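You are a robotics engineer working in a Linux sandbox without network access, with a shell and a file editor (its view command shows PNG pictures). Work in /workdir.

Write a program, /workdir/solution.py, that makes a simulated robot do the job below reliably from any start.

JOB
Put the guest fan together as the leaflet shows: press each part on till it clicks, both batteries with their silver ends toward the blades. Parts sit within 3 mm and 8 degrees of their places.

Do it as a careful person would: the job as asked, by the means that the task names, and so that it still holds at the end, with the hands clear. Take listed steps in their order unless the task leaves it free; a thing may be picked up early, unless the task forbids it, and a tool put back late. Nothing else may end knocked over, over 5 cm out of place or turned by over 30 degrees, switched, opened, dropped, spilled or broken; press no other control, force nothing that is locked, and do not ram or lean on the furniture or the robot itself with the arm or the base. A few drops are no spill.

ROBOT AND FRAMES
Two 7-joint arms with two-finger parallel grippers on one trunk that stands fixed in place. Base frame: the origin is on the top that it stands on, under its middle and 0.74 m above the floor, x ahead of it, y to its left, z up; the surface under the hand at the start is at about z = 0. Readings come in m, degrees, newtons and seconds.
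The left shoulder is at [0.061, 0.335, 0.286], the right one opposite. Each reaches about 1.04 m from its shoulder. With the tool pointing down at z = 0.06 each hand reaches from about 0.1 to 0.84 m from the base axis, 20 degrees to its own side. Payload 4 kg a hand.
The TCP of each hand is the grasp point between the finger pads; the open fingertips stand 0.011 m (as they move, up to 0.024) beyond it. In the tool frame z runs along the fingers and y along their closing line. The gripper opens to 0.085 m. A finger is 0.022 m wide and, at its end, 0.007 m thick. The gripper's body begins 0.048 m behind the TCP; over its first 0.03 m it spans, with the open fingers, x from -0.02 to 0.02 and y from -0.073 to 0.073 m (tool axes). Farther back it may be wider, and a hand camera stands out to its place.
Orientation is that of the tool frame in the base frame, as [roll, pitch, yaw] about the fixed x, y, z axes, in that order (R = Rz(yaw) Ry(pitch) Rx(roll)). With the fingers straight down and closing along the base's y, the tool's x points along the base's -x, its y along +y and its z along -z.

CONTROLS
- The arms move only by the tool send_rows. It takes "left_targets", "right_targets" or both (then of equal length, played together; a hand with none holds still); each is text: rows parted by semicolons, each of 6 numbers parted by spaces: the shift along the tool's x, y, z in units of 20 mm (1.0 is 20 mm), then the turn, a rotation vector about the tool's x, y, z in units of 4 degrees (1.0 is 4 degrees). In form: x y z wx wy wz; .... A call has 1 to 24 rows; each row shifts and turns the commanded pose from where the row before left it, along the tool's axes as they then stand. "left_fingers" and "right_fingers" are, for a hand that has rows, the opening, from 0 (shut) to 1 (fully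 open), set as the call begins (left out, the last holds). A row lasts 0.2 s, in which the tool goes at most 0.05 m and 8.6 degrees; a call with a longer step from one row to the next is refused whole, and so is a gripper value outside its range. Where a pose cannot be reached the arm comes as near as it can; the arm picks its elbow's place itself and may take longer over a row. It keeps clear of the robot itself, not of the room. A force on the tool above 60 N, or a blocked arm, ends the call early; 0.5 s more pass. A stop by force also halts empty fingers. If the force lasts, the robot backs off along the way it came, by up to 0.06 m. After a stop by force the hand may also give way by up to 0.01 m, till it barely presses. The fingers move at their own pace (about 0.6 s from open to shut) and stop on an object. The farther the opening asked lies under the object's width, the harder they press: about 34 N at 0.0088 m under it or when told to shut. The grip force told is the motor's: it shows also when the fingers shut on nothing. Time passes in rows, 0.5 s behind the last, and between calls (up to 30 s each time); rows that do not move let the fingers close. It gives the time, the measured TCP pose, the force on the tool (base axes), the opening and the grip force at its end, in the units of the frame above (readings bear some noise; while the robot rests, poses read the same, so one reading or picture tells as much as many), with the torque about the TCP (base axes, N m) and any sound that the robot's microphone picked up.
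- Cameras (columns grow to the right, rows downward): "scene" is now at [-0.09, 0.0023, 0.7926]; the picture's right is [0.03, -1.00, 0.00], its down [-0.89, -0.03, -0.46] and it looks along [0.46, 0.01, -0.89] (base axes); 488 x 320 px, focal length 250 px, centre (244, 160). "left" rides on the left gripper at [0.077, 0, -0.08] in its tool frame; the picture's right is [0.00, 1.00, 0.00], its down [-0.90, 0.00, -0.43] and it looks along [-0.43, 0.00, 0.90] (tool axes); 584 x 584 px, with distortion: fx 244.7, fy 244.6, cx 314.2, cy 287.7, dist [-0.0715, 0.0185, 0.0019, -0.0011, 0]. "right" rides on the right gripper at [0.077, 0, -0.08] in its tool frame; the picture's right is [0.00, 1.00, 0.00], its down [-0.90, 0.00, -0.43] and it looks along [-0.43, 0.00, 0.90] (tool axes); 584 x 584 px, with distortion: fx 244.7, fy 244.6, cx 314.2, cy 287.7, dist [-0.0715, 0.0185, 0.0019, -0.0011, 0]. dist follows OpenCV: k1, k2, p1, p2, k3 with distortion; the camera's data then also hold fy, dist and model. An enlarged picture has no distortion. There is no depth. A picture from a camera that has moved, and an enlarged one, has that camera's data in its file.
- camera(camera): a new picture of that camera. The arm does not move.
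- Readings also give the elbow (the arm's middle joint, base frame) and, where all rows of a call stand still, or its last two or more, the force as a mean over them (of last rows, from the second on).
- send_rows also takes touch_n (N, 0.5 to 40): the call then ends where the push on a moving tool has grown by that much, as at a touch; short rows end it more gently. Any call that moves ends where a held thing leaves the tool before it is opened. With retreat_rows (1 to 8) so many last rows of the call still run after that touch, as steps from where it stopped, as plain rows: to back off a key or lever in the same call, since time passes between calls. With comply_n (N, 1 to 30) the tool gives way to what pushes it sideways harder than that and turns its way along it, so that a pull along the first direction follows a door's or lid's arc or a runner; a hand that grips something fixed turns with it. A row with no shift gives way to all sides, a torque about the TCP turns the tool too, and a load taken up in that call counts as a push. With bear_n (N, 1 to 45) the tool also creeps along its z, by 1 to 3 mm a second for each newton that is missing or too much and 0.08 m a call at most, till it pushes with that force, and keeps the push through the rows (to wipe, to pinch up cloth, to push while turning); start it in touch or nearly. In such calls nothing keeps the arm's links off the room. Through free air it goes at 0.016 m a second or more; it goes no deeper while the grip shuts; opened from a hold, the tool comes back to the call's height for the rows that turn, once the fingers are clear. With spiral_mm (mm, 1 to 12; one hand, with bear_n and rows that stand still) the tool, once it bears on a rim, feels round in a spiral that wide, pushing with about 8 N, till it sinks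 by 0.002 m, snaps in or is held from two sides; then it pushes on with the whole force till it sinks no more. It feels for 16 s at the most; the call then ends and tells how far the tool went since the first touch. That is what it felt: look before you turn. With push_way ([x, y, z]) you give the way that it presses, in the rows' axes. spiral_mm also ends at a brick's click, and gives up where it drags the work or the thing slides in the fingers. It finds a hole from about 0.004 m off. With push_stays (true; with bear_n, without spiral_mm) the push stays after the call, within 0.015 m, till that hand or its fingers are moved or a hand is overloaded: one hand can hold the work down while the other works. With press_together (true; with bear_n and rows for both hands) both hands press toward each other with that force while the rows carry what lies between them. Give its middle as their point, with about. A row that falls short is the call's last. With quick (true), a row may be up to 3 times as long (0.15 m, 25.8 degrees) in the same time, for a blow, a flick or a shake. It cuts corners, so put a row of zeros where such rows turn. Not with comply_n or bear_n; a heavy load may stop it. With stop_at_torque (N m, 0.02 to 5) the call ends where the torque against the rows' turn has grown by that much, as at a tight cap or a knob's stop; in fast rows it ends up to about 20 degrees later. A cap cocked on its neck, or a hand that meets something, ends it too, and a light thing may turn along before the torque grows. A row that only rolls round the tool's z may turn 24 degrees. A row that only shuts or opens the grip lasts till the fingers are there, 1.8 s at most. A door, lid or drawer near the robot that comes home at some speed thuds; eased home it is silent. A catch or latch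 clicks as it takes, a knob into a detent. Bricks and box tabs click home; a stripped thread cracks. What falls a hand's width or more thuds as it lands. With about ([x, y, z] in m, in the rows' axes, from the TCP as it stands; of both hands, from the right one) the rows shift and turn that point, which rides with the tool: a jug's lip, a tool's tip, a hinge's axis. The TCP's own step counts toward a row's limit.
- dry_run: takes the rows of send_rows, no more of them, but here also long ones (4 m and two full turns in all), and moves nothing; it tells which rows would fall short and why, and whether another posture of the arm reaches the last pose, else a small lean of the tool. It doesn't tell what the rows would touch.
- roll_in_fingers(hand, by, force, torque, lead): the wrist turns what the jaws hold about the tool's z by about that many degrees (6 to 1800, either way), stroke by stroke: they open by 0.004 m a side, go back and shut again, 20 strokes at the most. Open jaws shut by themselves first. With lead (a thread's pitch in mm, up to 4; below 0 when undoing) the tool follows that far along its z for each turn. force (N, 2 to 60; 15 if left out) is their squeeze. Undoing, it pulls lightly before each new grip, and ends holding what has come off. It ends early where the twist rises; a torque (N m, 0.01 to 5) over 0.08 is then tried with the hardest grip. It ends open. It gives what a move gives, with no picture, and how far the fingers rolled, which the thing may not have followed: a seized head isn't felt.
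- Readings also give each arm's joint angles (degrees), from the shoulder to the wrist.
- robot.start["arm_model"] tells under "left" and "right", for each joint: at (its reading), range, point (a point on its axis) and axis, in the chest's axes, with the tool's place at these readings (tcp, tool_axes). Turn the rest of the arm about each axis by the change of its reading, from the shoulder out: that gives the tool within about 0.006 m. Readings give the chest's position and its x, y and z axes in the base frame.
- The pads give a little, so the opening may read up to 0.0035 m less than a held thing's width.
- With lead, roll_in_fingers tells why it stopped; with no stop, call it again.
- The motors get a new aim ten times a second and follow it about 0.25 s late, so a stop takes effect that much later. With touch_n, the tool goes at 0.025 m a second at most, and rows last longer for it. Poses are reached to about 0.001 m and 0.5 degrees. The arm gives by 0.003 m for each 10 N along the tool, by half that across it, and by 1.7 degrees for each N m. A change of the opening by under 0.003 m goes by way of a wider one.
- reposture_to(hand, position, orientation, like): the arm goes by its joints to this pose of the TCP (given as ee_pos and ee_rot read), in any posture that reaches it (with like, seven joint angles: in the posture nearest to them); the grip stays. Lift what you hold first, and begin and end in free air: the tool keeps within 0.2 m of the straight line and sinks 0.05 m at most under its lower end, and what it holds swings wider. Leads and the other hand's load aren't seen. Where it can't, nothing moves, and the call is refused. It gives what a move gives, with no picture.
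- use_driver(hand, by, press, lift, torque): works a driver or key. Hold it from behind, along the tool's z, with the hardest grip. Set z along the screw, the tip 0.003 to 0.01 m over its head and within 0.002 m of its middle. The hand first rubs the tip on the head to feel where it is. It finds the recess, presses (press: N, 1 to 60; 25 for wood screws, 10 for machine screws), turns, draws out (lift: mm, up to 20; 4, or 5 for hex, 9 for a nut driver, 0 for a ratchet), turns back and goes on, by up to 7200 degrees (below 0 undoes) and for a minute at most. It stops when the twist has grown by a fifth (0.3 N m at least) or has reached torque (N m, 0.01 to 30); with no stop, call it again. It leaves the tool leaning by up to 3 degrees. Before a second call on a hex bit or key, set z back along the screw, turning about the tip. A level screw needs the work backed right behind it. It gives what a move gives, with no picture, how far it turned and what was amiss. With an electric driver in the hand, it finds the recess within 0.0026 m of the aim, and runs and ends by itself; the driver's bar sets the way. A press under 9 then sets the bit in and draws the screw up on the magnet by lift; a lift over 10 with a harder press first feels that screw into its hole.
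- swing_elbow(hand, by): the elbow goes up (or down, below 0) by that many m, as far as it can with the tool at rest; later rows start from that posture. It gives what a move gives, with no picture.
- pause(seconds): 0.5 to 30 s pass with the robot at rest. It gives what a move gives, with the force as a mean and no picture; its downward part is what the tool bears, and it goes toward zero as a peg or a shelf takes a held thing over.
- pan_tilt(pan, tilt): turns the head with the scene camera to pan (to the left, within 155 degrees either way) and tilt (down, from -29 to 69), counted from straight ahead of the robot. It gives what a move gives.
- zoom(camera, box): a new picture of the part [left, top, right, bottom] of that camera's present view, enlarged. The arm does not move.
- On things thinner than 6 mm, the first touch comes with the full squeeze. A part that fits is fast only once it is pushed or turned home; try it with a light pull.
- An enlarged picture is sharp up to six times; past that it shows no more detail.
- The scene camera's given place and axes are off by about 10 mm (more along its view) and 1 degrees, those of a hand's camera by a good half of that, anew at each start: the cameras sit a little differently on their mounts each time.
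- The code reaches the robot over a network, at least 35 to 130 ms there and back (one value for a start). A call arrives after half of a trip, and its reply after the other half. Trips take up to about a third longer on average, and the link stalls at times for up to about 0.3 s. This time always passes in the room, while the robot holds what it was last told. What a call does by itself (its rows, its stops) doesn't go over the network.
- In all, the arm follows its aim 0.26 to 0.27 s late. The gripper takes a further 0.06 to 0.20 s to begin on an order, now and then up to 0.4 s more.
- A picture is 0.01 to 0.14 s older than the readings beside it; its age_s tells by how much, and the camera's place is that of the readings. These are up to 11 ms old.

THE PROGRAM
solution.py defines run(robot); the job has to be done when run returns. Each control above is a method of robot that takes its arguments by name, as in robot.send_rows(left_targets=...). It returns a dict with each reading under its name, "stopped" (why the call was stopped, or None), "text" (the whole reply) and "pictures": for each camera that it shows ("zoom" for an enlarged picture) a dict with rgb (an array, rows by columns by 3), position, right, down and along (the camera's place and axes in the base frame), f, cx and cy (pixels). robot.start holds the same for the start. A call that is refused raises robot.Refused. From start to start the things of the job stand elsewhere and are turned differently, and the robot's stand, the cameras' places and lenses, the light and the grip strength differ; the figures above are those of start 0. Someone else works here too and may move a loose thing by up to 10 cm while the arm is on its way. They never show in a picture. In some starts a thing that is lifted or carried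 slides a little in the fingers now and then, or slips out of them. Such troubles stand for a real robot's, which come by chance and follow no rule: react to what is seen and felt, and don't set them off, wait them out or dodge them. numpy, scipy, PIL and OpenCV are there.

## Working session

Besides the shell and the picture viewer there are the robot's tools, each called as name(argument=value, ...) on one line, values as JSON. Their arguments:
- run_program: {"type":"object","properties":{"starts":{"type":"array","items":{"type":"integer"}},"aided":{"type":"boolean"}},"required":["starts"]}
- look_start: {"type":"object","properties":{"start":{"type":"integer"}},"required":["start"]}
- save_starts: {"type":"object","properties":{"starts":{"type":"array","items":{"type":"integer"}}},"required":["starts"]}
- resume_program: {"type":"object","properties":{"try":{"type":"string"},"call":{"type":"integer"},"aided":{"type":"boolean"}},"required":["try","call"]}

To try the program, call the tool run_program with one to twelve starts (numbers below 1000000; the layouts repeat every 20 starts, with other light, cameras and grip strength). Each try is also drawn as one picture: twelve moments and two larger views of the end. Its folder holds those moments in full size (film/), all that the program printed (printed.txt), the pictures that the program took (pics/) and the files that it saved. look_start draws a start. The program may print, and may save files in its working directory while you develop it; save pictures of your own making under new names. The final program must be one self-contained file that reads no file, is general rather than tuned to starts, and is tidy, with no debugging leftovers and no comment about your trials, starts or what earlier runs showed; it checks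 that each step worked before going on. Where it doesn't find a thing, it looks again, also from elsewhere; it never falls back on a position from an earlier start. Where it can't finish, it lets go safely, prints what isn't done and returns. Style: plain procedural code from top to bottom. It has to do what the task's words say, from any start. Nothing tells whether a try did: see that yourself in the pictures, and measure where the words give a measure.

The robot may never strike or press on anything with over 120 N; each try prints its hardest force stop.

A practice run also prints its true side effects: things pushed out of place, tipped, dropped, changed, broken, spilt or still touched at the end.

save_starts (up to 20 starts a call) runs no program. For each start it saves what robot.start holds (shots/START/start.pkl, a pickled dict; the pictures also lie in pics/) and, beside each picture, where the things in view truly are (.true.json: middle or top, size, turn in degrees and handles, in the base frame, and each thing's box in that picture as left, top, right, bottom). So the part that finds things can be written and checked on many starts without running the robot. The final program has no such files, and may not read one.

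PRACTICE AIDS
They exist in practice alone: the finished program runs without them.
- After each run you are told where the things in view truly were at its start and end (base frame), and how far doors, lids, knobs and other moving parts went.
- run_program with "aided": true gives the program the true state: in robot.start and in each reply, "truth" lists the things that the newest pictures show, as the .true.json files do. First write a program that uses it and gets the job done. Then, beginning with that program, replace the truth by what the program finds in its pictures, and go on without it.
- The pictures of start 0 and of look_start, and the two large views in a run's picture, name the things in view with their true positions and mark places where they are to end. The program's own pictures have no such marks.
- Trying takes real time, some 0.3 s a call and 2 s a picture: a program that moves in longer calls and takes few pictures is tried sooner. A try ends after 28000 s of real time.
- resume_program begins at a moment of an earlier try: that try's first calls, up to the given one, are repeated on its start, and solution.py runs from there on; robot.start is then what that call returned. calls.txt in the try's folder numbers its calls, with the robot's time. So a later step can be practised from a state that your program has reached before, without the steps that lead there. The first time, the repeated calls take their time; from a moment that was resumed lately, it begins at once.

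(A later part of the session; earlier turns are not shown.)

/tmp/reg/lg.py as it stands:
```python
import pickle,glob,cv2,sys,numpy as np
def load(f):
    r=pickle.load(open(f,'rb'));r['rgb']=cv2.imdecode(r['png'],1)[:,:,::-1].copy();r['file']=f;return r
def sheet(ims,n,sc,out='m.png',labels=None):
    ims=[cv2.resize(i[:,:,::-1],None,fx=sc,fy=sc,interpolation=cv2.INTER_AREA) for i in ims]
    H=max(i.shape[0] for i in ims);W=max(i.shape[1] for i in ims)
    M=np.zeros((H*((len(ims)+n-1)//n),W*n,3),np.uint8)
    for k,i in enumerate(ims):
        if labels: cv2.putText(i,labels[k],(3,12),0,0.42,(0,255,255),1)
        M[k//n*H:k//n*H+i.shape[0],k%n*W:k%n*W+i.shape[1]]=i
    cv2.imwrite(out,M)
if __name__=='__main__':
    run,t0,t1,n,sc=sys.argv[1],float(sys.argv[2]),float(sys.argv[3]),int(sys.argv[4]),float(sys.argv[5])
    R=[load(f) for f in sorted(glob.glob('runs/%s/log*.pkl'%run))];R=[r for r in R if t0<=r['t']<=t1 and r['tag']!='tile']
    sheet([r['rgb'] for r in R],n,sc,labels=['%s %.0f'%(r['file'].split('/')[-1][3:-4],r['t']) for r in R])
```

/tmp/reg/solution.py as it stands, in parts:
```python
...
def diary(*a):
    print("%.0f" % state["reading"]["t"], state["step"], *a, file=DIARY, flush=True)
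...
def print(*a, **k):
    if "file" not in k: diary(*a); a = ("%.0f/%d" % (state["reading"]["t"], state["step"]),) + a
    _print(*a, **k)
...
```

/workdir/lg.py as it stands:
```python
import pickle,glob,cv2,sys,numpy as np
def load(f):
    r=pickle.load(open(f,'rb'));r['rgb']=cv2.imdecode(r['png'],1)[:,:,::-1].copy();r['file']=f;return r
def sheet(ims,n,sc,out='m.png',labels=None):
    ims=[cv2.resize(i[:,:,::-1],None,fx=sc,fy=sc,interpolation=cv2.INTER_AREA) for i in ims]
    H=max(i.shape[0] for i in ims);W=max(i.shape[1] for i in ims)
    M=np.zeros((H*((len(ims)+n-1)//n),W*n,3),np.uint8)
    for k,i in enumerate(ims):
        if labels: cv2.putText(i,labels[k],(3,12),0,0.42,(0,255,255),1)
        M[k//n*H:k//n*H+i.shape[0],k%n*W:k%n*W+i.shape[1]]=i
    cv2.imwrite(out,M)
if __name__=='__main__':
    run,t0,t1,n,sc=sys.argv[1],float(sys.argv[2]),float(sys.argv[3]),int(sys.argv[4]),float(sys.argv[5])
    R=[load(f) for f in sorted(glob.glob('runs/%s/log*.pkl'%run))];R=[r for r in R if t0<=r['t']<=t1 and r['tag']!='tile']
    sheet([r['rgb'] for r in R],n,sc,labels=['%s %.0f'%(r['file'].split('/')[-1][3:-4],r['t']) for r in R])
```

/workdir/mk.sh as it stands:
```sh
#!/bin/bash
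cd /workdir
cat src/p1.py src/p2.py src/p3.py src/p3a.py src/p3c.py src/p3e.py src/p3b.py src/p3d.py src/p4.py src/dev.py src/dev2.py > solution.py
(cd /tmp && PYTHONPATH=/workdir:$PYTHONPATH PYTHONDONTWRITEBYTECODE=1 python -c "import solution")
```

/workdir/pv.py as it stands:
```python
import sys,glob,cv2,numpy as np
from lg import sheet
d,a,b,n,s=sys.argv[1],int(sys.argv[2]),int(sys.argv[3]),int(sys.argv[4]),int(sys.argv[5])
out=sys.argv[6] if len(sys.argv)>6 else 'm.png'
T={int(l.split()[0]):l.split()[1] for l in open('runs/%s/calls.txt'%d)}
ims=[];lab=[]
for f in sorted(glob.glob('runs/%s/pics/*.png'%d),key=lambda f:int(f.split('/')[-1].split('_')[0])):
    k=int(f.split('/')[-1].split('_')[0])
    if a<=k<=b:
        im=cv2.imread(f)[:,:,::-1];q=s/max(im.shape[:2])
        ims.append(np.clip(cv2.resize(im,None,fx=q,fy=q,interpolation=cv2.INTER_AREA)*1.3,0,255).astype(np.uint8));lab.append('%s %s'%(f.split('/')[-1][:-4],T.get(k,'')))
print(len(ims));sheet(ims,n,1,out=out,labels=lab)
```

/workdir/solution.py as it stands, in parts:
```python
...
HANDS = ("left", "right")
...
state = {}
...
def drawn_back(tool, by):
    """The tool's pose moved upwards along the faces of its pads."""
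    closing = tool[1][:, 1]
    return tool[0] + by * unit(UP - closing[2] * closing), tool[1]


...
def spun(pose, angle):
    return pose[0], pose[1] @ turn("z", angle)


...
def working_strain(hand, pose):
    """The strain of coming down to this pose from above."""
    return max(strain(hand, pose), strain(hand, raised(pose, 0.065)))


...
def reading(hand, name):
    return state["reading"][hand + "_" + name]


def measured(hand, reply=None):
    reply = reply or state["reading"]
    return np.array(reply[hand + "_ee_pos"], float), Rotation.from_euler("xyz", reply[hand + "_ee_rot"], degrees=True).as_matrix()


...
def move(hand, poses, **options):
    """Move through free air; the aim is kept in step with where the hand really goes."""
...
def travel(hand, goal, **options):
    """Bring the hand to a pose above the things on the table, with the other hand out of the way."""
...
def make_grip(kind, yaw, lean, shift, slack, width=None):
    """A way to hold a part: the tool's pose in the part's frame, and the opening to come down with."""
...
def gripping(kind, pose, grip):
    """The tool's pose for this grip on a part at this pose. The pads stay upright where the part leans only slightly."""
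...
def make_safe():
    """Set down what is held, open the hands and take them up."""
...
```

```bash
cd /workdir && cat > src/x22.py <<'E'

def run(robot):
    state.update(robot=robot, reading=robot.start, parked=dict.fromkeys(HANDS, False), mounts={}, held=None,
                 table_middle=0.0, leaflet=None, body=None, things=[], hints={}, last_place=np.zeros(3),
                 step=0, clicked=False, came_loose=False, failed=[], mistaken=[])
    state["aim"] = {hand: measured(hand) for hand in HANDS}
    make_safe()
    cap = (np.array([0.167, -0.32, 0.0]), np.eye(3))
    for lean, spin in ((-15, 180), (-8, 180), (-15, 165), (-15, 195), (-15, 150), (15, 0), (15, 30), (22, 45), (8, 60), (0, 90)):
        grip = make_grip("switch cap", 0, lean, -0.0042, 0.012)
        tool = gripping("switch cap", spun(cap, spin), grip)
        diary("=====", lean, spin)
        try:
            travel("left", drawn_back(tool, 0.085), opening=grip["opening"], rest=2)
            print(lean, spin, "strain %.1f" % working_strain("left", tool), "off", ((measured("left")[0] - drawn_back(tool, 0.085)[0]) * 1e3).round(), reading("left", "joint angles"), reading("left", "elbow"), reading("right", "elbow"))
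            if np.linalg.norm(measured("left")[0] - drawn_back(tool, 0.085)[0]) < 0.04:
                move("left", [drawn_back(tool, 0.02)], step=0.02, rest=2)
                print("    low off", ((measured("left")[0] - drawn_back(tool, 0.02)[0]) * 1e3).round())
        except Trouble as e:
            print(lean, spin, e)
        make_safe()
E
./mk.sh && cat src/x22.py >> solution.py; python pv.py 074_start295 0 2000 1 50 m2.png; for f in runs/074_start295/pics/*_zoom.json; do n=$(basename $f | cut -d_ -f1); if [ $((10#$n)) -gt 400 ]; then python -c "
import json;d=json.load(open('$f'))
if d['position'][2]<0.4 and d['position'][1]<-0.2: print('$n',d['position'],d['right'],d['along'])"; fi; done
```

```text
287
537 [0.2419, -0.2482, 0.1712] [0.7053, -0.7089, -0.0019] [-0.4596, -0.4553, -0.7626]
539 [0.2435, -0.2435, 0.1018] [0.7051, -0.7091, -0.0019] [-0.4597, -0.455, -0.7627]
635 [0.2403, -0.2494, 0.17] [0.7084, -0.7058, -0.0023] [-0.4614, -0.4607, -0.7581]
637 [0.2436, -0.2433, 0.1033] [0.7079, -0.7063, 0.0021] [-0.4559, -0.4591, -0.7626]
```

run_program(starts=[295], aided=true)

```text
start 295: the program ran to its end; ended at 224 s after 94 calls; force stops 0; side effects: none; picture: runs/075_start295/film.png
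truly, at the start (base frame, m): fan body middle [0.251, 0.058, 0.013], turned -80.0 degrees; fan motor middle [0.282, 0.266, 0.02], turned 172.0 degrees; five-blade rotor middle [0.249, 0.373, 0.016], turned -89.0 degrees; rotor cap middle [0.276, 0.309, 0.011], turned 86.0 degrees; fan guard middle [0.392, 0.293, 0.021], turned 26.0 degrees; blue battery middle [0.25, -0.238, 0.012], turned -8.0 degrees; blue battery middle [0.137, -0.191, 0.007], turned 77.0 degrees; battery cover middle [0.395, -0.237, 0.014], turned 136.0 degrees; switch cap middle [0.167, -0.32, 0.006], turned -83.0 degrees; fan head tray middle [0.318, 0.337, 0.006], turned -89.0 degrees; guest fan leaflet middle [0.615, 0.046, 0.133], turned -91.0 degrees; fan handle tray middle [0.321, -0.225, 0.006], turned -90.0 degrees
truly, at the end (base frame, m): fan body middle [0.251, 0.058, 0.013], turned -80.0 degrees; fan motor middle [0.282, 0.266, 0.02], turned 172.0 degrees; five-blade rotor middle [0.249, 0.373, 0.016], turned -89.0 degrees; rotor cap middle [0.276, 0.309, 0.011], turned 86.0 degrees; fan guard middle [0.392, 0.293, 0.021], turned 26.0 degrees; blue battery middle [0.25, -0.238, 0.012], turned -8.0 degrees; blue battery middle [0.137, -0.191, 0.007], turned 77.0 degrees; battery cover middle [0.395, -0.237, 0.014], turned 136.0 degrees; switch cap middle [0.167, -0.32, 0.006], turned -83.0 degrees
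29/0 -15 180 strain 3.4 off [-14.  73. 133.] [64.8, 42.8, -35.9, 61.7, 25.6, 79.8, -38.2] [0.1883, 0.0776, 0.5949] [0.0372, -0.3337, 0.7065]
49/0 -8 180 strain 10.3 off [-11.  74. 134.] [64.6, 41.1, -35.3, 64.5, 25.6, 76.7, -38.7] [0.1814, 0.0837, 0.6073] [0.0372, -0.3337, 0.7065]
68/0 -15 165 strain 10.0 off [-12.  75. 131.] [64.5, 42.9, -35.9, 61.8, 25.5, 79.6, -34.8] [0.1895, 0.0769, 0.599] [0.0372, -0.3337, 0.7065]
87/0 -15 195 strain 1.7 off [-11.  72. 130.] [65.6, 43.0, -33.7, 60.9, 24.0, 80.1, -43.1] [0.1821, 0.0722, 0.5961] [0.0372, -0.3337, 0.7065]
106/0 -15 150 strain 23.8 off [-14.  73. 133.] [64.1, 43.1, -36.8, 61.4, 25.5, 79.8, -30.2] [0.19, 0.0761, 0.5955] [0.0372, -0.3337, 0.7065]
126/0 15 0 strain 74.7 off [-7. 48. 86.] [49.9, 52.4, -56.2, 66.4, 34.3, 70.1, 34.7] [0.2786, 0.0838, 0.5463] [0.0372, -0.3337, 0.7065]
145/0 15 30 strain 62.4 off [ 1. -1. -0.] [53.1, 65.3, -56.7, 56.8, 38.5, 70.0, 54.4] [0.2963, 0.03, 0.4697] [0.0372, -0.3337, 0.7065]
147/0     low off [ 1. -2. 53.]
169/0 22 45 strain 30.9 off [-0. -1. -1.] [46.7, 62.4, -56.5, 68.8, 35.7, 55.6, 40.4] [0.3201, 0.0651, 0.4853] [0.0372, -0.3337, 0.7065]
171/0     low off [-1. -1. -1.]
196/0 8 60 strain 50.4 off [-4. 28. 58.] [58.0, 51.1, -45.1, 66.4, 33.7, 66.9, 8.3] [0.2375, 0.0568, 0.5526] [0.0372, -0.3337, 0.7065]
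216/0 0 90 strain 49.5 off [ -8.  56. 109.] [61.0, 44.6, -41.0, 65.7, 29.5, 73.2, -14.5] [0.2072, 0.078, 0.5909] [0.0372, -0.3337, 0.7065]
```

```bash
cd /workdir && cp final_v5.py solution.py; cut -c1-520 runs/075_start295/diary.txt | head -70
```

```text
17 0 ===== -15 180
27 0 TEXT send_rows left hand out of reach, approached as far as the arm can: row 7 (row 7: the arm would meet the other arm; short by 0.017 m and 7.0 degrees) [[155.0, -246.0, 248.0], [490.0, -411.0, 507.0]]
28 0 TEXT send_rows left hand out of reach, approached as far as the arm can: row 1 (row 1: the arm would meet the other arm; short by 0.017 m and 7.0 degrees) [[156.0, -247.0, 248.0], [490.0, -411.0, 507.0]]
28 0 TEXT send_rows left hand out of reach, approached as far as the arm can: row 1 (row 1: the arm would meet the other arm; short by 0.02 m and 8.0 degrees) [[156.0, -247.0, 248.0], [490.0, -411.0, 507.0]]
29 0 TEXT send_rows left hand out of reach, approached as far as the arm can: row 1 (row 1: the arm would meet the other arm; short by 0.019 m and 8.0 degrees) [[156.0, -247.0, 248.0], [490.0, -411.0, 507.0]]
29 0 -15 180 strain 3.4 off [-14.  73. 133.] [64.8, 42.8, -35.9, 61.7, 25.6, 79.8, -38.2] [0.1883, 0.0776, 0.5949] [0.0372, -0.3337, 0.7065]
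37 0 ===== -8 180
46 0 TEXT send_rows left hand out of reach, approached as far as the arm can: row 7 (row 7: the arm would meet the other arm; short by 0.017 m and 7.0 degrees) [[155.0, -246.0, 249.0], [490.0, -411.0, 507.0]]
47 0 TEXT send_rows left hand out of reach, approached as far as the arm can: row 1 (row 1: the arm would meet the other arm; short by 0.02 m and 7.0 degrees) [[156.0, -246.0, 249.0], [490.0, -411.0, 507.0]]
48 0 TEXT send_rows left hand out of reach, approached as far as the arm can: row 1 (row 1: the arm would meet the other arm; short by 0.018 m and 7.0 degrees) [[156.0, -246.0, 249.0], [490.0, -411.0, 507.0]]
49 0 TEXT send_rows left hand out of reach, approached as far as the arm can: row 1 (row 1: the arm would meet the other arm; short by 0.018 m and 7.0 degrees) [[156.0, -246.0, 249.0], [490.0, -411.0, 507.0]]
49 0 -8 180 strain 10.3 off [-11.  74. 134.] [64.6, 41.1, -35.3, 64.5, 25.6, 76.7, -38.7] [0.1814, 0.0837, 0.6073] [0.0372, -0.3337, 0.7065]
56 0 ===== -15 165
65 0 TEXT send_rows left hand out of reach, approached as far as the arm can: row 6 (row 6: the arm would meet the other arm; short by 0.008 m and 3.0 degrees) [[157.0, -246.0, 246.0], [490.0, -411.0, 507.0]]
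66 0 TEXT send_rows left hand out of reach, approached as far as the arm can: row 1 (row 1: the arm would meet the other arm; short by 0.021 m and 7.0 degrees) [[157.0, -246.0, 246.0], [490.0, -411.0, 507.0]]
67 0 TEXT send_rows left hand out of reach, approached as far as the arm can: row 1 (row 1: the arm would meet the other arm; short by 0.021 m and 7.0 degrees) [[157.0, -246.0, 246.0], [490.0, -411.0, 507.0]]
68 0 TEXT send_rows left hand out of reach, approached as far as the arm can: row 1 (row 1: the arm would meet the other arm; short by 0.026 m and 8.0 degrees) [[157.0, -246.0, 246.0], [490.0, -411.0, 507.0]]
68 0 -15 165 strain 10.0 off [-12.  75. 131.] [64.5, 42.9, -35.9, 61.8, 25.5, 79.6, -34.8] [0.1895, 0.0769, 0.599] [0.0372, -0.3337, 0.7065]
75 0 ===== -15 195
84 0 TEXT send_rows left hand out of reach, approached as far as the arm can: row 8 (row 8: the arm would meet the other arm; short by 0.017 m and 8.0 degrees) [[158.0, -247.0, 245.0], [490.0, -411.0, 507.0]]
85 0 TEXT send_rows left hand out of reach, approached as far as the arm can: row 1 (row 1: the arm would meet the other arm; short by 0.018 m and 8.0 degrees) [[158.0, -247.0, 245.0], [490.0, -411.0, 507.0]]
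86 0 TEXT send_rows left hand out of reach, approached as far as the arm can: row 1 (row 1: the arm would meet the other arm; short by 0.016 m and 8.0 degrees) [[158.0, -247.0, 245.0], [490.0, -411.0, 507.0]]
87 0 TEXT send_rows left hand out of reach, approached as far as the arm can: row 1 (row 1: the arm would meet the other arm; short by 0.017 m and 8.0 degrees) [[158.0, -247.0, 245.0], [490.0, -411.0, 507.0]]
87 0 -15 195 strain 1.7 off [-11.  72. 130.] [65.6, 43.0, -33.7, 60.9, 24.0, 80.1, -43.1] [0.1821, 0.0722, 0.5961] [0.0372, -0.3337, 0.7065]
94 0 ===== -15 150
104 0 TEXT send_rows left hand out of reach, approached as far as the arm can: row 6 (row 6: the arm would meet the other arm; short by 0.011 m and 3.0 degrees) [[155.0, -247.0, 249.0], [490.0, -411.0, 507.0]]
104 0 TEXT send_rows left hand out of reach, approached as far as the arm can: row 1 (row 1: the arm would meet the other arm; short by 0.024 m and 7.0 degrees) [[155.0, -248.0, 248.0], [490.0, -411.0, 507.0]]
105 0 TEXT send_rows left hand out of reach, approached as far as the arm can: row 1 (row 1: the arm would meet the other arm; short by 0.027 m and 7.0 degrees) [[155.0, -248.0, 248.0], [490.0, -411.0, 507.0]]
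106 0 TEXT send_rows left hand out of reach, approached as far as the arm can: row 1 (row 1: the arm would meet the other arm; short by 0.033 m and 8.0 degrees) [[155.0, -248.0, 248.0], [490.0, -411.0, 507.0]]
106 0 -15 150 strain 23.8 off [-14.  73. 133.] [64.1, 43.1, -36.8, 61.4, 25.5, 79.8, -30.2] [0.19, 0.0761, 0.5955] [0.0372, -0.3337, 0.7065]
114 0 ===== 15 0
123 0 TEXT send_rows left hand out of reach, approached as far as the arm can: row 11 (row 11: the arm would meet the other arm; short by 0.017 m and 8.0 degrees) [[170.0, -272.0, 199.0], [490.0, -411.0, 507.0]]
124 0 TEXT send_rows left hand out of reach, approached as far as the arm can: row 1 (row 1: the arm would meet the other arm; short by 0.016 m and 8.0 degrees) [[170.0, -272.0, 199.0], [490.0, -411.0, 507.0]]
125 0 TEXT send_rows left hand out of reach, approached as far as the arm can: row 1 (row 1: the arm would meet the other arm; short by 0.015 m and 8.0 degrees) [[170.0, -272.0, 199.0], [490.0, -411.0, 507.0]]
126 0 TEXT send_rows left hand out of reach, approached as far as the arm can: row 1 (row 1: the arm would meet the other arm; short by 0.017 m and 8.0 degrees) [[170.0, -272.0, 199.0], [490.0, -411.0, 507.0]]
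126 0 15 0 strain 74.7 off [-7. 48. 86.] [49.9, 52.4, -56.2, 66.4, 34.3, 70.1, 34.7] [0.2786, 0.0838, 0.5463] [0.0372, -0.3337, 0.7065]
134 0 ===== 15 30
145 0 15 30 strain 62.4 off [ 1. -1. -0.] [53.1, 65.3, -56.7, 56.8, 38.5, 70.0, 54.4] [0.2963, 0.03, 0.4697] [0.0372, -0.3337, 0.7065]
146 0 TEXT send_rows left hand out of reach, approached as far as the arm can: row 2 (row 2: the arm would meet the robot's body; short by 0.017 m and 0.0 degrees) [[177.0, -317.0, 100.0], [490.0, -411.0, 507.0]]
147 0 TEXT send_rows left hand out of reach, approached as far as the arm can: row 1 (row 1: the arm would meet the robot's body; short by 0.017 m and 0.0 degrees) [[177.0, -317.0, 101.0], [490.0, -411.0, 507.0]]
147 0     low off [ 1. -2. 53.]
157 0 ===== 22 45
169 0 22 45 strain 30.9 off [-0. -1. -1.] [46.7, 62.4, -56.5, 68.8, 35.7, 55.6, 40.4] [0.3201, 0.0651, 0.4853] [0.0372, -0.3337, 0.7065]
171 0     low off [-1. -1. -1.]
185 0 ===== 8 60
196 0 TEXT send_rows left hand out of reach, approached as far as the arm can: row 10 (row 10: the arm would meet the other arm; short by 0.018 m and 3.0 degrees) [[166.0, -285.0, 172.0], [490.0, -411.0, 507.0]]
196 0 TEXT send_rows left hand out of reach, approached as far as the arm can: row 1 (row 1: the arm would meet the other arm; short by 0.032 m and 6.0 degrees) [[166.0, -285.0, 172.0], [490.0, -411.0, 507.0]]
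196 0 8 60 strain 50.4 off [-4. 28. 58.] [58.0, 51.1, -45.1, 66.4, 33.7, 66.9, 8.3] [0.2375, 0.0568, 0.5526] [0.0372, -0.3337, 0.7065]
205 0 ===== 0 90
215 0 TEXT send_rows left hand out of reach, approached as far as the arm can: row 7 (row 7: the arm would meet the other arm; short by 0.008 m and 0.0 degrees) [[159.0, -260.0, 225.0], [490.0, -411.0, 507.0]]
216 0 TEXT send_rows left hand out of reach, approached as far as the arm can: row 1 (row 1: the arm would meet the other arm; short by 0.028 m and 2.0 degrees) [[159.0, -260.0, 224.0], [490.0, -411.0, 507.0]]
216 0 0 90 strain 49.5 off [ -8.  56. 109.] [61.0, 44.6, -41.0, 65.7, 29.5, 73.2, -14.5] [0.2072, 0.078, 0.5909] [0.0372, -0.3337, 0.7065]
```

```bash
cd /workdir && ls src && grep -n "^def " src/p1.py src/p2.py | head -100
```

```text
aid.py
dev.py
dev2.py
p1.py
p2.py
p3.py
p3a.py
p3b.py
p3c.py
p3d.py
p3e.py
p4.py
x1.py
x10.py
x11.py
x12.py
x13.py
x14.py
x15.py
x16.py
x17.py
x18.py
x19.py
x2.py
x20.py
x21.py
x22.py
x3.py
x4.py
x5.py
x6.py
x7.py
x8.py
x9.py
src/p1.py:65:def unit(v):
src/p1.py:69:def wrap(angle):
src/p1.py:73:def turn(axis, angle):
src/p1.py:84:def heading(v):
src/p1.py:88:def towards(angle):
src/p1.py:92:def placed(pose, points):
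src/p1.py:97:def chain(outer, inner):
src/p1.py:101:def inverse(pose):
src/p1.py:105:def raised(pose, by):
src/p1.py:109:def drawn_back(tool, by):
src/p1.py:115:def apart(one, other):
src/p1.py:120:def between(start, goal, count):
src/p1.py:125:def tilt_of(pose):
src/p1.py:129:def spun(pose, angle):
src/p1.py:133:def seat_of(step):
src/p1.py:138:def tool_axes(yaw, lean=0.0):
src/p1.py:143:def tool_yaw(R):
src/p1.py:147:def fingertip(width):
src/p1.py:153:def wrist_from_shoulder(hand, pose):
src/p1.py:157:def wrist_twist(hand, pose):
src/p1.py:162:def upright_posture(hand, pose):
src/p1.py:174:def leaflet_gap(pose):
src/p1.py:183:def post_gap(pose):
src/p1.py:189:def side_gap(points):
src/p1.py:194:def strain(hand, pose):
src/p1.py:205:def working_strain(hand, pose):
src/p1.py:212:def call(control, **arguments):
src/p1.py:222:def reading(hand, name):
src/p1.py:226:def measured(hand, reply=None):
src/p1.py:231:def rows_through(start, poses, step):
src/p1.py:246:def follow(hand, poses, step=0.04, opening=None, rest=0, again=True, **options):
src/p1.py:271:def move(hand, poses, **options):
src/p1.py:280:def set_fingers(hand, opening):
src/p1.py:284:def settle(hand, pose, within=0.0004, tries=10):
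src/p1.py:297:def route(hand, start, goal, bow=0.0):
src/p1.py:318:def fly(hand, poses, rest=0, **options):
src/p1.py:335:def park_pose(hand):
src/p1.py:341:def aloft(hand, pose, height):
src/p1.py:348:def lift_to(hand, height):
src/p1.py:354:def park(hand):
src/p1.py:369:def travel(hand, goal, **options):
src/p2.py:5:def project(picture, points):
src/p2.py:18:def camera_axes(picture):
src/p2.py:22:def with_pose(picture, position, axes):
src/p2.py:26:def corrected(picture, mount):
src/p2.py:32:def enlarge(camera, view, points):
src/p2.py:43:def ray_to_plane(picture, pixel, height):
src/p2.py:49:def camera_in_tool(hand):
src/p2.py:55:def on_hand(hand, picture):
src/p2.py:62:def hand_view(hand, tool):
src/p2.py:67:def close_up(hand, points, margin):
```

```bash
cd /workdir && cat src/x22.py; cat mk.sh; cat chk.py; cat final.py
```

```text
def run(robot):
    state.update(robot=robot, reading=robot.start, parked=dict.fromkeys(HANDS, False), mounts={}, held=None,
                 table_middle=0.0, leaflet=None, body=None, things=[], hints={}, last_place=np.zeros(3),
                 step=0, clicked=False, came_loose=False, failed=[], mistaken=[])
    state["aim"] = {hand: measured(hand) for hand in HANDS}
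    make_safe()
    cap = (np.array([0.167, -0.32, 0.0]), np.eye(3))
    for lean, spin in ((-15, 180), (-8, 180), (-15, 165), (-15, 195), (-15, 150), (15, 0), (15, 30), (22, 45), (8, 60), (0, 90)):
        grip = make_grip("switch cap", 0, lean, -0.0042, 0.012)
        tool = gripping("switch cap", spun(cap, spin), grip)
        diary("=====", lean, spin)
        try:
            travel("left", drawn_back(tool, 0.085), opening=grip["opening"], rest=2)
            print(lean, spin, "strain %.1f" % working_strain("left", tool), "off", ((measured("left")[0] - drawn_back(tool, 0.085)[0]) * 1e3).round(), reading("left", "joint angles"), reading("left", "elbow"), reading("right", "elbow"))
            if np.linalg.norm(measured("left")[0] - drawn_back(tool, 0.085)[0]) < 0.04:
                move("left", [drawn_back(tool, 0.02)], step=0.02, rest=2)
                print("    low off", ((measured("left")[0] - drawn_back(tool, 0.02)[0]) * 1e3).round())
        except Trouble as e:
            print(lean, spin, e)
        make_safe()
#!/bin/bash
cd /workdir
cat src/p1.py src/p2.py src/p3.py src/p3a.py src/p3c.py src/p3e.py src/p3b.py src/p3d.py src/p4.py src/dev.py src/dev2.py > solution.py
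(cd /tmp && PYTHONPATH=/workdir:$PYTHONPATH PYTHONDONTWRITEBYTECODE=1 python -c "import solution")
import sys,glob,cv2,numpy as np
from lg import sheet
ims=[];lab=[]
def fit(im,s=250): 
    k=s/max(im.shape[:2]); return np.clip(cv2.resize(im,None,fx=k,fy=k,interpolation=cv2.INTER_AREA if k<1 else cv2.INTER_CUBIC)*1.3,0,255).astype(np.uint8)
for d in sorted(glob.glob('runs/%s_*'%sys.argv[1])):
    im=cv2.imread(sorted(glob.glob(d+'/film/*.png'))[-1])[:,:,::-1];h,w=im.shape[:2]
    ims.append(fit(im[int(h*.3):int(h*.72),int(w*.37):int(w*.63)]));lab.append(d[14:]+' end')
    got=0
    for f in sorted(glob.glob(d+'/pics/*_zoom.png'),key=lambda f:-int(f.split('/')[-1].split('_')[0])):
        im=cv2.imread(f)[:,:,::-1];h=cv2.cvtColor(np.ascontiguousarray(im),cv2.COLOR_RGB2HSV)
        if ((h[...,0]>100)&(h[...,0]<125)&(h[...,1]>120)&(h[...,2]>35)).sum()>500:
            ims.append(fit(im));lab.append(d[14:]+' '+f.split('/')[-1][:3]);got+=1
            if got==2:break
sheet(ims,6,1,labels=lab)
import re,subprocess,sys,os
s="".join(open('/workdir/src/%s.py'%n).read() for n in "p1 p2 p3 p3a p3c p3e p3b p3d p4".split())
s=re.sub(r'(?m)^ *(if .*: )?(note|log|log_fit|log_found|log_held|log_seat|log_survey|trace)\(.*\)\n','',s)
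s=re.sub(r',\n +name=\(kind, yaw, lean, shift, width\)\)',')',s)
s=re.sub(r',\n +name=\(kind, "tipped".*\)\)\n',')\n',s)
s=re.sub(r'    picture = (.*)\n    return picture\n',r'    return \1\n',s)
assert not re.search(r'[^.\w](note|log_\w+|trace|diary)\(|[^.]\blog\(|"name"|name=',s), re.search(r'[^.\w](note|log_\w+|trace|diary)\(|[^.]\blog\(|"name"|name=',s)
open('/workdir/solution.py','w').write(s)
subprocess.run([sys.executable,'-c','import solution'],cwd='/tmp',env=dict(os.environ,PYTHONPATH='/workdir:'+os.environ.get('PYTHONPATH',''),PYTHONDONTWRITEBYTECODE='1'),check=True)
print(len(s.splitlines()),'lines')
```

```bash
cd /workdir && sed -n 1,420p src/p1.py
```

```text
"""Put the guest fan together: motor, rotor, rotor cap, guard, two batteries, cover, switch cap.

Lengths are in metres, angles in degrees. A pose is a pair (position, rotation matrix).
A part's pose is that of the middle of its foot. The fan body's pose is that of the middle of
its head, with x along the handle.
"""
import cv2
import numpy as np
from scipy.optimize import least_squares
from scipy.spatial import ConvexHull
from scipy.spatial.transform import Rotation

UP = np.array([0.0, 0.0, 1.0])
HANDS = ("left", "right")
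SIDE = {"left": 1, "right": -1}
SHOULDER = {"left": np.array([0.061, 0.335, 0.286]), "right": np.array([0.061, -0.335, 0.286])}
UPPER_ARM, FOREARM, HAND_LENGTH = 0.421, 0.314, 0.31
FULL_OPENING, FINGER_HALF_WIDTH = 0.085, 0.011
# Balls (x, y, z, radius) in the tool frame that hold the gripper, its cameras and the wrist.
HAND_BALLS = np.array([[0, 0.012, 0.012, 0.013], [0, -0.012, 0.012, 0.013], [0, 0.04, -0.04, 0.025],
                       [0, -0.04, -0.04, 0.025], [0.083, 0, -0.093, 0.03], [0.055, 0.03, -0.16, 0.025],
                       [0.055, -0.03, -0.16, 0.025], [0, 0, -0.1, 0.045], [0, 0, -0.2, 0.047], [0, 0, -0.3, 0.06]])
# The robot's own upright posts (x, y, radius, top): the arms' feet and the head's pole.
POSTS = [(0.061, 0.335, 0.055, 0.34), (0.061, -0.335, 0.055, 0.34), (0.03, 0.0, 0.05, 0.03), (-0.02, 0.0, 0.04, 0.9)]
LEAFLET_HALF_WIDTH, LEAFLET_TOP, LEAFLET_LEAN = 0.21, 0.265, 27.0
TABLE_HALF_WIDTH, TRAY_HALF, TRAY_FLOOR = 0.6, np.array([0.14, 0.12]), 0.005
CARRY_HEIGHT, HUB_HEIGHT = 0.064, 0.0169

# width: across the grip; tip: height of the fingertips above the foot; least: the lowest that a corner of a
# leaning finger may come; entry: height of the foot when it first meets the fan; spins: turns that leave it alike;
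# plan: seen from above, it lies within the second figure of a line that reaches the first figure along x.
ANY_TURN = tuple(range(0, 360, 15))
PARTS = {
    "motor": dict(width=0.024, tip=0.0095, least=0.009, height=0.030, entry=0.012, spins=ANY_TURN, plan=(0, 0.012)),
    "rotor": dict(width=0.0238, tip=0.0085, least=0.008, height=0.022, entry=0.035, spins=ANY_TURN, plan=(0, 0.044)),
    "rotor cap": dict(width=0.021, tip=0.0025, least=0.0018, height=0.011, entry=0.043, spins=ANY_TURN, plan=(0, 0.0105)),
    "guard": dict(width=0.035, tip=0.020, least=0.019, height=0.033, entry=0.027, spins=ANY_TURN, plan=(0, 0.056)),
    "battery": dict(width=0.014, tip=0.003, least=0.0018, height=0.014, entry=0.024, spins=(0,), plan=(0.019, 0.008)),
    "cover": dict(width=0.029, tip=0.006, least=0.003, height=0.018, entry=0.027, spins=(0, 180), plan=(0.048, 0.017)),
    "switch cap": dict(width=0.014, tip=0.0056, least=0.002, height=0.012, entry=0.020, spins=ANY_TURN, plan=(0, 0.007)),
}
# The hardest that a part is pressed, in N. The cover clicks easily and would twist in the fingers under more.
FORCES = dict.fromkeys(PARTS, 18) | {"rotor": 9, "rotor cap": 14, "cover": 12, "switch cap": 24}
# The parts that are let go of before they are pressed, and how far above their seats.
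LET_GO_AT = {"rotor": 0.005, "rotor cap": 0.002}
# Where a part catches on an edge, it is tried again this far along and across the handle, and turned by this much.
NUDGES = [(0, 0, 0), (-0.0006, 0.0008, 0), (0.0006, -0.0008, 0), (-0.001, 0, 0.7), (0.001, 0, -0.7), (0, 0.0015, 0), (0, -0.0015, 0)]
COLOURS = {"rotor": "teal", "battery": "blue", "switch cap": "orange"}
# How well a part must agree with a picture from afar to count as found. The large parts are looked for first.
LEAST_AGREEMENT = {"guard": 0.45, "cover": 0.52, "rotor": 0.5, "battery": 0.5, "switch cap": 0.45, "rotor cap": 0.55, "motor": 0.6}
# The leaflet's steps: the part, and where its foot belongs along the handle and in height.
STEPS = [("motor", 0.0, 0.0045), ("rotor", 0.0, 0.021), ("rotor cap", 0.0, 0.038), ("guard", 0.0, 0.021),
         ("battery", 0.10605, 0.012), ("battery", 0.16305, 0.012), ("cover", 0.1343, 0.012), ("switch cap", 0.064, 0.012)]
CROSSES = np.array([[0.08875, 0.00165, 0.0123], [0.14575, 0.00165, 0.0123]])

state = {}


class Trouble(Exception):
    """A step did not go as planned and has to be begun again."""


# ---------------------------------------------------------------- geometry

def unit(v):
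    return v / max(np.linalg.norm(v), 1e-12)


def wrap(angle):
    return (angle + 180.0) % 360.0 - 180.0


def turn(axis, angle):
    """The rotation about the axis "x", "y" or "z"."""
    i = "xyz".index(axis)
    j, k = (i + 1) % 3, (i + 2) % 3
    R = np.eye(3)
    R[j, j] = R[k, k] = np.cos(np.radians(angle))
    R[k, j] = np.sin(np.radians(angle))
    R[j, k] = -R[k, j]
    return R


def heading(v):
    return float(np.degrees(np.arctan2(v[1], v[0])))


def towards(angle):
    return np.array([np.cos(np.radians(angle)), np.sin(np.radians(angle)), 0.0])


def placed(pose, points):
    """Points given in the frame of this pose, in the frame that the pose is given in."""
    return pose[0] + np.asarray(points, float) @ pose[1].T


def chain(outer, inner):
    return placed(outer, inner[0]), outer[1] @ inner[1]


def inverse(pose):
    return -pose[1].T @ pose[0], pose[1].T


def raised(pose, by):
    return pose[0] + by * UP, pose[1]


def drawn_back(tool, by):
    """The tool's pose moved upwards along the faces of its pads."""
    closing = tool[1][:, 1]
    return tool[0] + by * unit(UP - closing[2] * closing), tool[1]


def apart(one, other):
    """The distance over the table between two poses."""
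    return float(np.linalg.norm((one[0] - other[0])[:2]))


def between(start, goal, count):
    """Poses along the straight line from start to goal, turned like the goal."""
    return [(start[0] + share * (goal[0] - start[0]), goal[1]) for share in np.linspace(0, 1, count + 1)]


def tilt_of(pose):
    return float(np.degrees(np.arccos(np.clip(pose[1][2, 2], -1, 1))))


def spun(pose, angle):
    return pose[0], pose[1] @ turn("z", angle)


def seat_of(step):
    _, along, height = STEPS[step]
    return chain(state["body"], (np.array([along, 0.0, height]), np.eye(3)))


def tool_axes(yaw, lean=0.0):
    """Fingers down, the camera looking towards yaw, the wrist leaning that way by lean."""
    return turn("z", yaw) @ np.diag([-1.0, 1.0, -1.0]) @ turn("y", lean)


def tool_yaw(R):
    return heading(R[:, 1]) - 90.0


def fingertip(width):
    """How far the fingertips stand beyond the TCP at this opening."""
    return float(np.interp(width, [0, 0.015, 0.026, 0.038, 0.051, 0.065, 0.085],
                           [0.0238, 0.0242, 0.0238, 0.0229, 0.0208, 0.0176, 0.011]))


def wrist_from_shoulder(hand, pose):
    return pose[0] - HAND_LENGTH * pose[1][:, 2] - SHOULDER[hand]


def wrist_twist(hand, pose):
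    """About the last joint's angle: 0 with the camera on the side away from the shoulder."""
    return wrap(tool_yaw(pose[1]) + 180.0 - heading(wrist_from_shoulder(hand, pose)))


def upright_posture(hand, pose):
    """Rough joint angles for this pose with the elbow on top."""
    w = wrist_from_shoulder(hand, pose)
    span = min(np.linalg.norm(w), UPPER_ARM + FOREARM - 0.001)
    bend = np.arccos(max(-1.0, (span ** 2 - UPPER_ARM ** 2 - FOREARM ** 2) / (2 * UPPER_ARM * FOREARM)))
    lift = np.arccos(w[2] / np.linalg.norm(w)) - np.arctan2(FOREARM * np.sin(bend), UPPER_ARM + FOREARM * np.cos(bend))
    wrist = (turn("z", heading(w)) @ turn("y", np.degrees(lift + bend))).T @ pose[1]
    rolls = [-heading(w), heading(wrist[:, 2]), heading(wrist[2] * [1, -1, 0])]
    first, fifth, last = (SIDE[hand] * wrap(roll) for roll in rolls)
    return [first, float(np.degrees(lift)), 0.0, float(np.degrees(bend)), fifth, tilt_of((w, wrist)), last]


def leaflet_gap(pose):
    """How far the hand is from the leaflet, whose pose is that of its lower edge, with x into it."""
    if state["leaflet"] is None:
        return 1.0
    x, y, z = placed(chain(inverse(state["leaflet"]), pose), HAND_BALLS[:, :3]).T
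    before = z * np.sin(np.radians(LEAFLET_LEAN)) - x * np.cos(np.radians(LEAFLET_LEAN))
    return float((np.maximum(before, np.maximum(abs(y) - LEAFLET_HALF_WIDTH, z - LEAFLET_TOP)) - HAND_BALLS[:, 3]).min())


def post_gap(pose):
    x, y, z = placed(pose, HAND_BALLS[:, :3]).T
    return float(min((np.maximum(np.hypot(x - px, y - py) - radius, z - top) - HAND_BALLS[:, 3]).min()
                     for px, py, radius, top in POSTS))


def side_gap(points):
    """How far these points keep within the sides of the table, beyond which there may be a wall."""
    return TABLE_HALF_WIDTH - abs(points[..., 1] - state["table_middle"])


def strain(hand, pose):
    """How awkward this pose is for the hand: 0 for an easy one, over 10 for one that it cannot take."""
    span = np.linalg.norm(wrist_from_shoulder(hand, pose))
    twist, (*_, forearm_roll, wrist_bend, wrist_roll) = abs(wrist_twist(hand, pose)), upright_posture(hand, pose)
    excesses = [(0.31 - span) / 0.011, (span - 0.67) / 0.015, (twist - 70) / 60, (twist - 125) / 12,
                (abs(forearm_roll) - 25) / 30, (wrist_bend - 105) / 3, (abs(wrist_roll) - 135) / 12,
                (0.035 - leaflet_gap(pose)) / 0.009, (0.045 - post_gap(pose)) / 0.008,
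                (HAND_BALLS[:, 3] - side_gap(placed(pose, HAND_BALLS[:, :3]))).max() / 0.008]
    return sum(max(0.0, excess) ** 2 for excess in excesses)


def working_strain(hand, pose):
    """The strain of coming down to this pose from above."""
    return max(strain(hand, pose), strain(hand, raised(pose, 0.065)))


# ---------------------------------------------------------------- moving

def call(control, **arguments):
    reply = getattr(state["robot"], control)(**arguments)
    if "left_ee_pos" in reply:
        state["reading"] = reply
    sounds = " ".join(line for line in reply["text"].splitlines() if line.startswith("heard"))
    state["clicked"] |= "snap" in sounds or "click" in sounds
    state["came_loose"] |= "pop" in sounds
    return reply


def reading(hand, name):
    return state["reading"][hand + "_" + name]


def measured(hand, reply=None):
    reply = reply or state["reading"]
    return np.array(reply[hand + "_ee_pos"], float), Rotation.from_euler("xyz", reply[hand + "_ee_rot"], degrees=True).as_matrix()


def rows_through(start, poses, step):
    """The rows that lead from start through poses, and the pose that each row ends at."""
    rows, ends = [], []
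    p, R = start
    for goal, axes in poses:
        twist = Rotation.from_matrix(R.T @ axes).as_rotvec()
        count = int(max(1, np.ceil(np.linalg.norm(goal - p) / step), np.ceil(np.degrees(np.linalg.norm(twist)) / 8.4)))
        shift, part_turn = (goal - p) / count, Rotation.from_rotvec(twist / count).as_matrix()
        for _ in range(count):
            rows.append(np.r_[R.T @ shift / 0.02, np.degrees(twist) / count / 4])
            p, R = p + shift, R @ part_turn
            ends.append((p, R))
    return rows, ends


def follow(hand, poses, step=0.04, opening=None, rest=0, again=True, **options):
    """Send the hand through poses. Returns whether a touch ended it; any other stop is trouble."""
    rows, ends = rows_through(state["aim"][hand], poses, step)
    rows, ends = rows + [np.zeros(6)] * rest, ends + ends[-1:] * rest
    if opening is not None:
        options[hand + "_fingers"] = float(np.clip(opening / FULL_OPENING, 0, 1))
    state["parked"][hand], fell_short = False, False
    for first in range(0, len(rows), 24):
        before = state["aim"][hand][0]
        text = "; ".join(" ".join("%.4f" % v for v in row) for row in rows[first:first + 24])
        reply = call("send_rows", **{hand + "_targets": text}, **options)
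        p, R = state["aim"][hand] = ends[first:first + 24][-1]
        fell_short |= "out of reach" in reply["text"]
        if reply["stopped"] and "as was asked" in reply["stopped"]:
            way = unit(p - before)
            state["aim"][hand] = measured(hand) if fell_short else (before + way * ((measured(hand)[0] - before) @ way), R)
            return True
        if reply["stopped"]:
            state["aim"][hand] = measured(hand)
            raise Trouble(reply["stopped"])
    if fell_short:
        state["aim"][hand] = measured(hand)
    return fell_short and again and follow(hand, poses[-1:], step, rest=rest, again=False, **options)


def move(hand, poses, **options):
    """Move through free air; the aim is kept in step with where the hand really goes."""
    if follow(hand, poses, **options):
        raise Trouble("the %s hand touched something on its way" % hand)
    (p, R), (at, axes) = state["aim"][hand], measured(hand)
    off = Rotation.from_matrix(R.T @ axes).as_rotvec()
    state["aim"][hand] = (p + 0.3 * (at - p), R @ Rotation.from_rotvec(0.3 * off).as_matrix())


def set_fingers(hand, opening):
    follow(hand, [state["aim"][hand]], opening=opening, rest=4)


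def settle(hand, pose, within=0.0004, tries=10):
    """Nudge the hand till its fingertips really stand where this pose has them. Returns how far off they are."""
    tips = [0, 0, 0.024]
    for attempt in range(tries + 1):
        off = placed(pose, tips) - placed(measured(hand), tips)
        if np.linalg.norm(off * [1, 1, 0.6]) < within * (1 + attempt / 14) or attempt == tries:
            break
        if np.linalg.norm(off) > 0.006 or abs(reading(hand, "wrist_force")[2]) > 6:
            raise Trouble("the %s hand does not get to its place" % hand)
        follow(hand, [(state["aim"][hand][0] + 0.55 * off, state["aim"][hand][1])])
    return float(np.linalg.norm(off[:2]))


def route(hand, start, goal, bow=0.0):
    """Poses from start to goal, bowed to the left, that do not wind the wrist up and keep off the shoulder and the leaflet."""
    wrists = [wrist_from_shoulder(hand, pose) for pose in (start, goal)]
    swing = wrist_twist(hand, goal) - wrist_twist(hand, start) + wrap(heading(wrists[1]) - heading(wrists[0]))
    rest = Rotation.from_matrix(start[1].T @ turn("z", -swing) @ goal[1]).as_rotvec()
    least_span = min([0.32] + [np.hypot(*wrist[:2]) for wrist in wrists])
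    least_gap = min(0.03, leaflet_gap(start), leaflet_gap(goal))
    way = goal[0] - start[0]
    count = int(max(np.hypot(np.linalg.norm(way), 3 * bow) / 0.024, np.hypot(swing, np.degrees(np.linalg.norm(rest))) / 8)) + 1
    poses = []
    for share in np.arange(1, count) / count:
        p = start[0] + share * way + bow * np.sin(np.pi * share) * unit(np.cross(UP, way))
        R = turn("z", share * swing) @ start[1] @ Rotation.from_rotvec(share * rest).as_matrix()
        outwards = wrist_from_shoulder(hand, (p, R)) * [1, 1, 0]
        p = p + unit(outwards) * max(0.0, least_span - np.linalg.norm(outwards))
        while leaflet_gap((p, R)) < least_gap:
            p = p - 0.004 * state["leaflet"][1][:, 0]
        poses.append((p, R))
    return poses + [goal]


def fly(hand, poses, rest=0, **options):
    """Move through poses leg by leg, and between the legs bring the elbow back on top if it has swung to a side."""
    leg = []
    for number, pose in enumerate(poses, 1):
        leg.append(pose)
        turned = state["aim"][hand][1].T @ pose[1]
        if number < len(poses) and turned[2, 2] > 0.96 and turned[0, 0] > 0.4:
            continue
        move(hand, leg, rest=rest * (number == len(poses)), **options)
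        leg, elbow = [], np.array(reading(hand, "elbow"))
        aside = SIDE[hand] * (elbow - SHOULDER[hand]) @ towards(heading(wrist_from_shoulder(hand, pose)) + 90)
        if abs(aside) > 0.16 or aside > 0.05 and SIDE[hand] * elbow[1] > 0.42:
            note("swing", hand, elbow, round(aside, 2))
            call("swing_elbow", hand=hand, by=0.3)
            move(hand, [pose], rest=rest * (number == len(poses)))


def park_pose(hand):
    out = 10.0 * SIDE[hand]
    R = tool_axes(out + 180, 30)
    return SHOULDER[hand] + 0.28 * towards(out) + 0.49 * UP + HAND_LENGTH * R[:, 2], R


def aloft(hand, pose, height):
    """An easy pose at this height, more or less over the given one."""
    outwards = (pose[0] - SHOULDER[hand]) * [1, 1, 0]
    p = SHOULDER[hand] + unit(outwards) * np.clip(np.linalg.norm(outwards), 0.33, 0.56)
    return np.array([min(p[0], 0.42), p[1], height]), tool_axes(heading(outwards) + 180, 10)


def lift_to(hand, height):
    pose = state["aim"][hand]
    if pose[0][2] < height:
        move(hand, [raised(pose, height - pose[0][2])], step=0.02)


def park(hand):
    """Take the hand out of the way of the other one and of the scene camera."""
    if state["parked"][hand]:
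        return
    lift_to(hand, 0.11)
    pose = state["aim"][hand]
    if pose[0][2] < 0.3:
        fly(hand, route(hand, pose, aloft(hand, pose, 0.2)))
    lift_to(hand, 0.38)
    goal = park_pose(hand)
    call("reposture_to", hand=hand, position=goal[0].tolist(), like=upright_posture(hand, goal),
         orientation=Rotation.from_matrix(goal[1]).as_euler("xyz", degrees=True).tolist())
    state["aim"][hand], state["parked"][hand] = measured(hand), True


def travel(hand, goal, **options):
    """Bring the hand to a pose above the things on the table, with the other hand out of the way."""
    park(HANDS[1 - HANDS.index(hand)])
    start, poses = state["aim"][hand], []
    if state["parked"][hand]:
        poses = route(hand, start, aloft(hand, goal, 0.3))
        start = poses[-1]
    fly(hand, poses + (clear_route if state["held"] else route)(hand, start, goal), **options)
```

```bash
cd /workdir && python chk.py 074 && ls runs | tail -15
```

```text
073_start208
073_start239
073_start248
073_start288
074_start291
074_start292
074_start293
074_start294
074_start295
074_start296
074_start297
074_start298
074_start299
074_start300
075_start295
```

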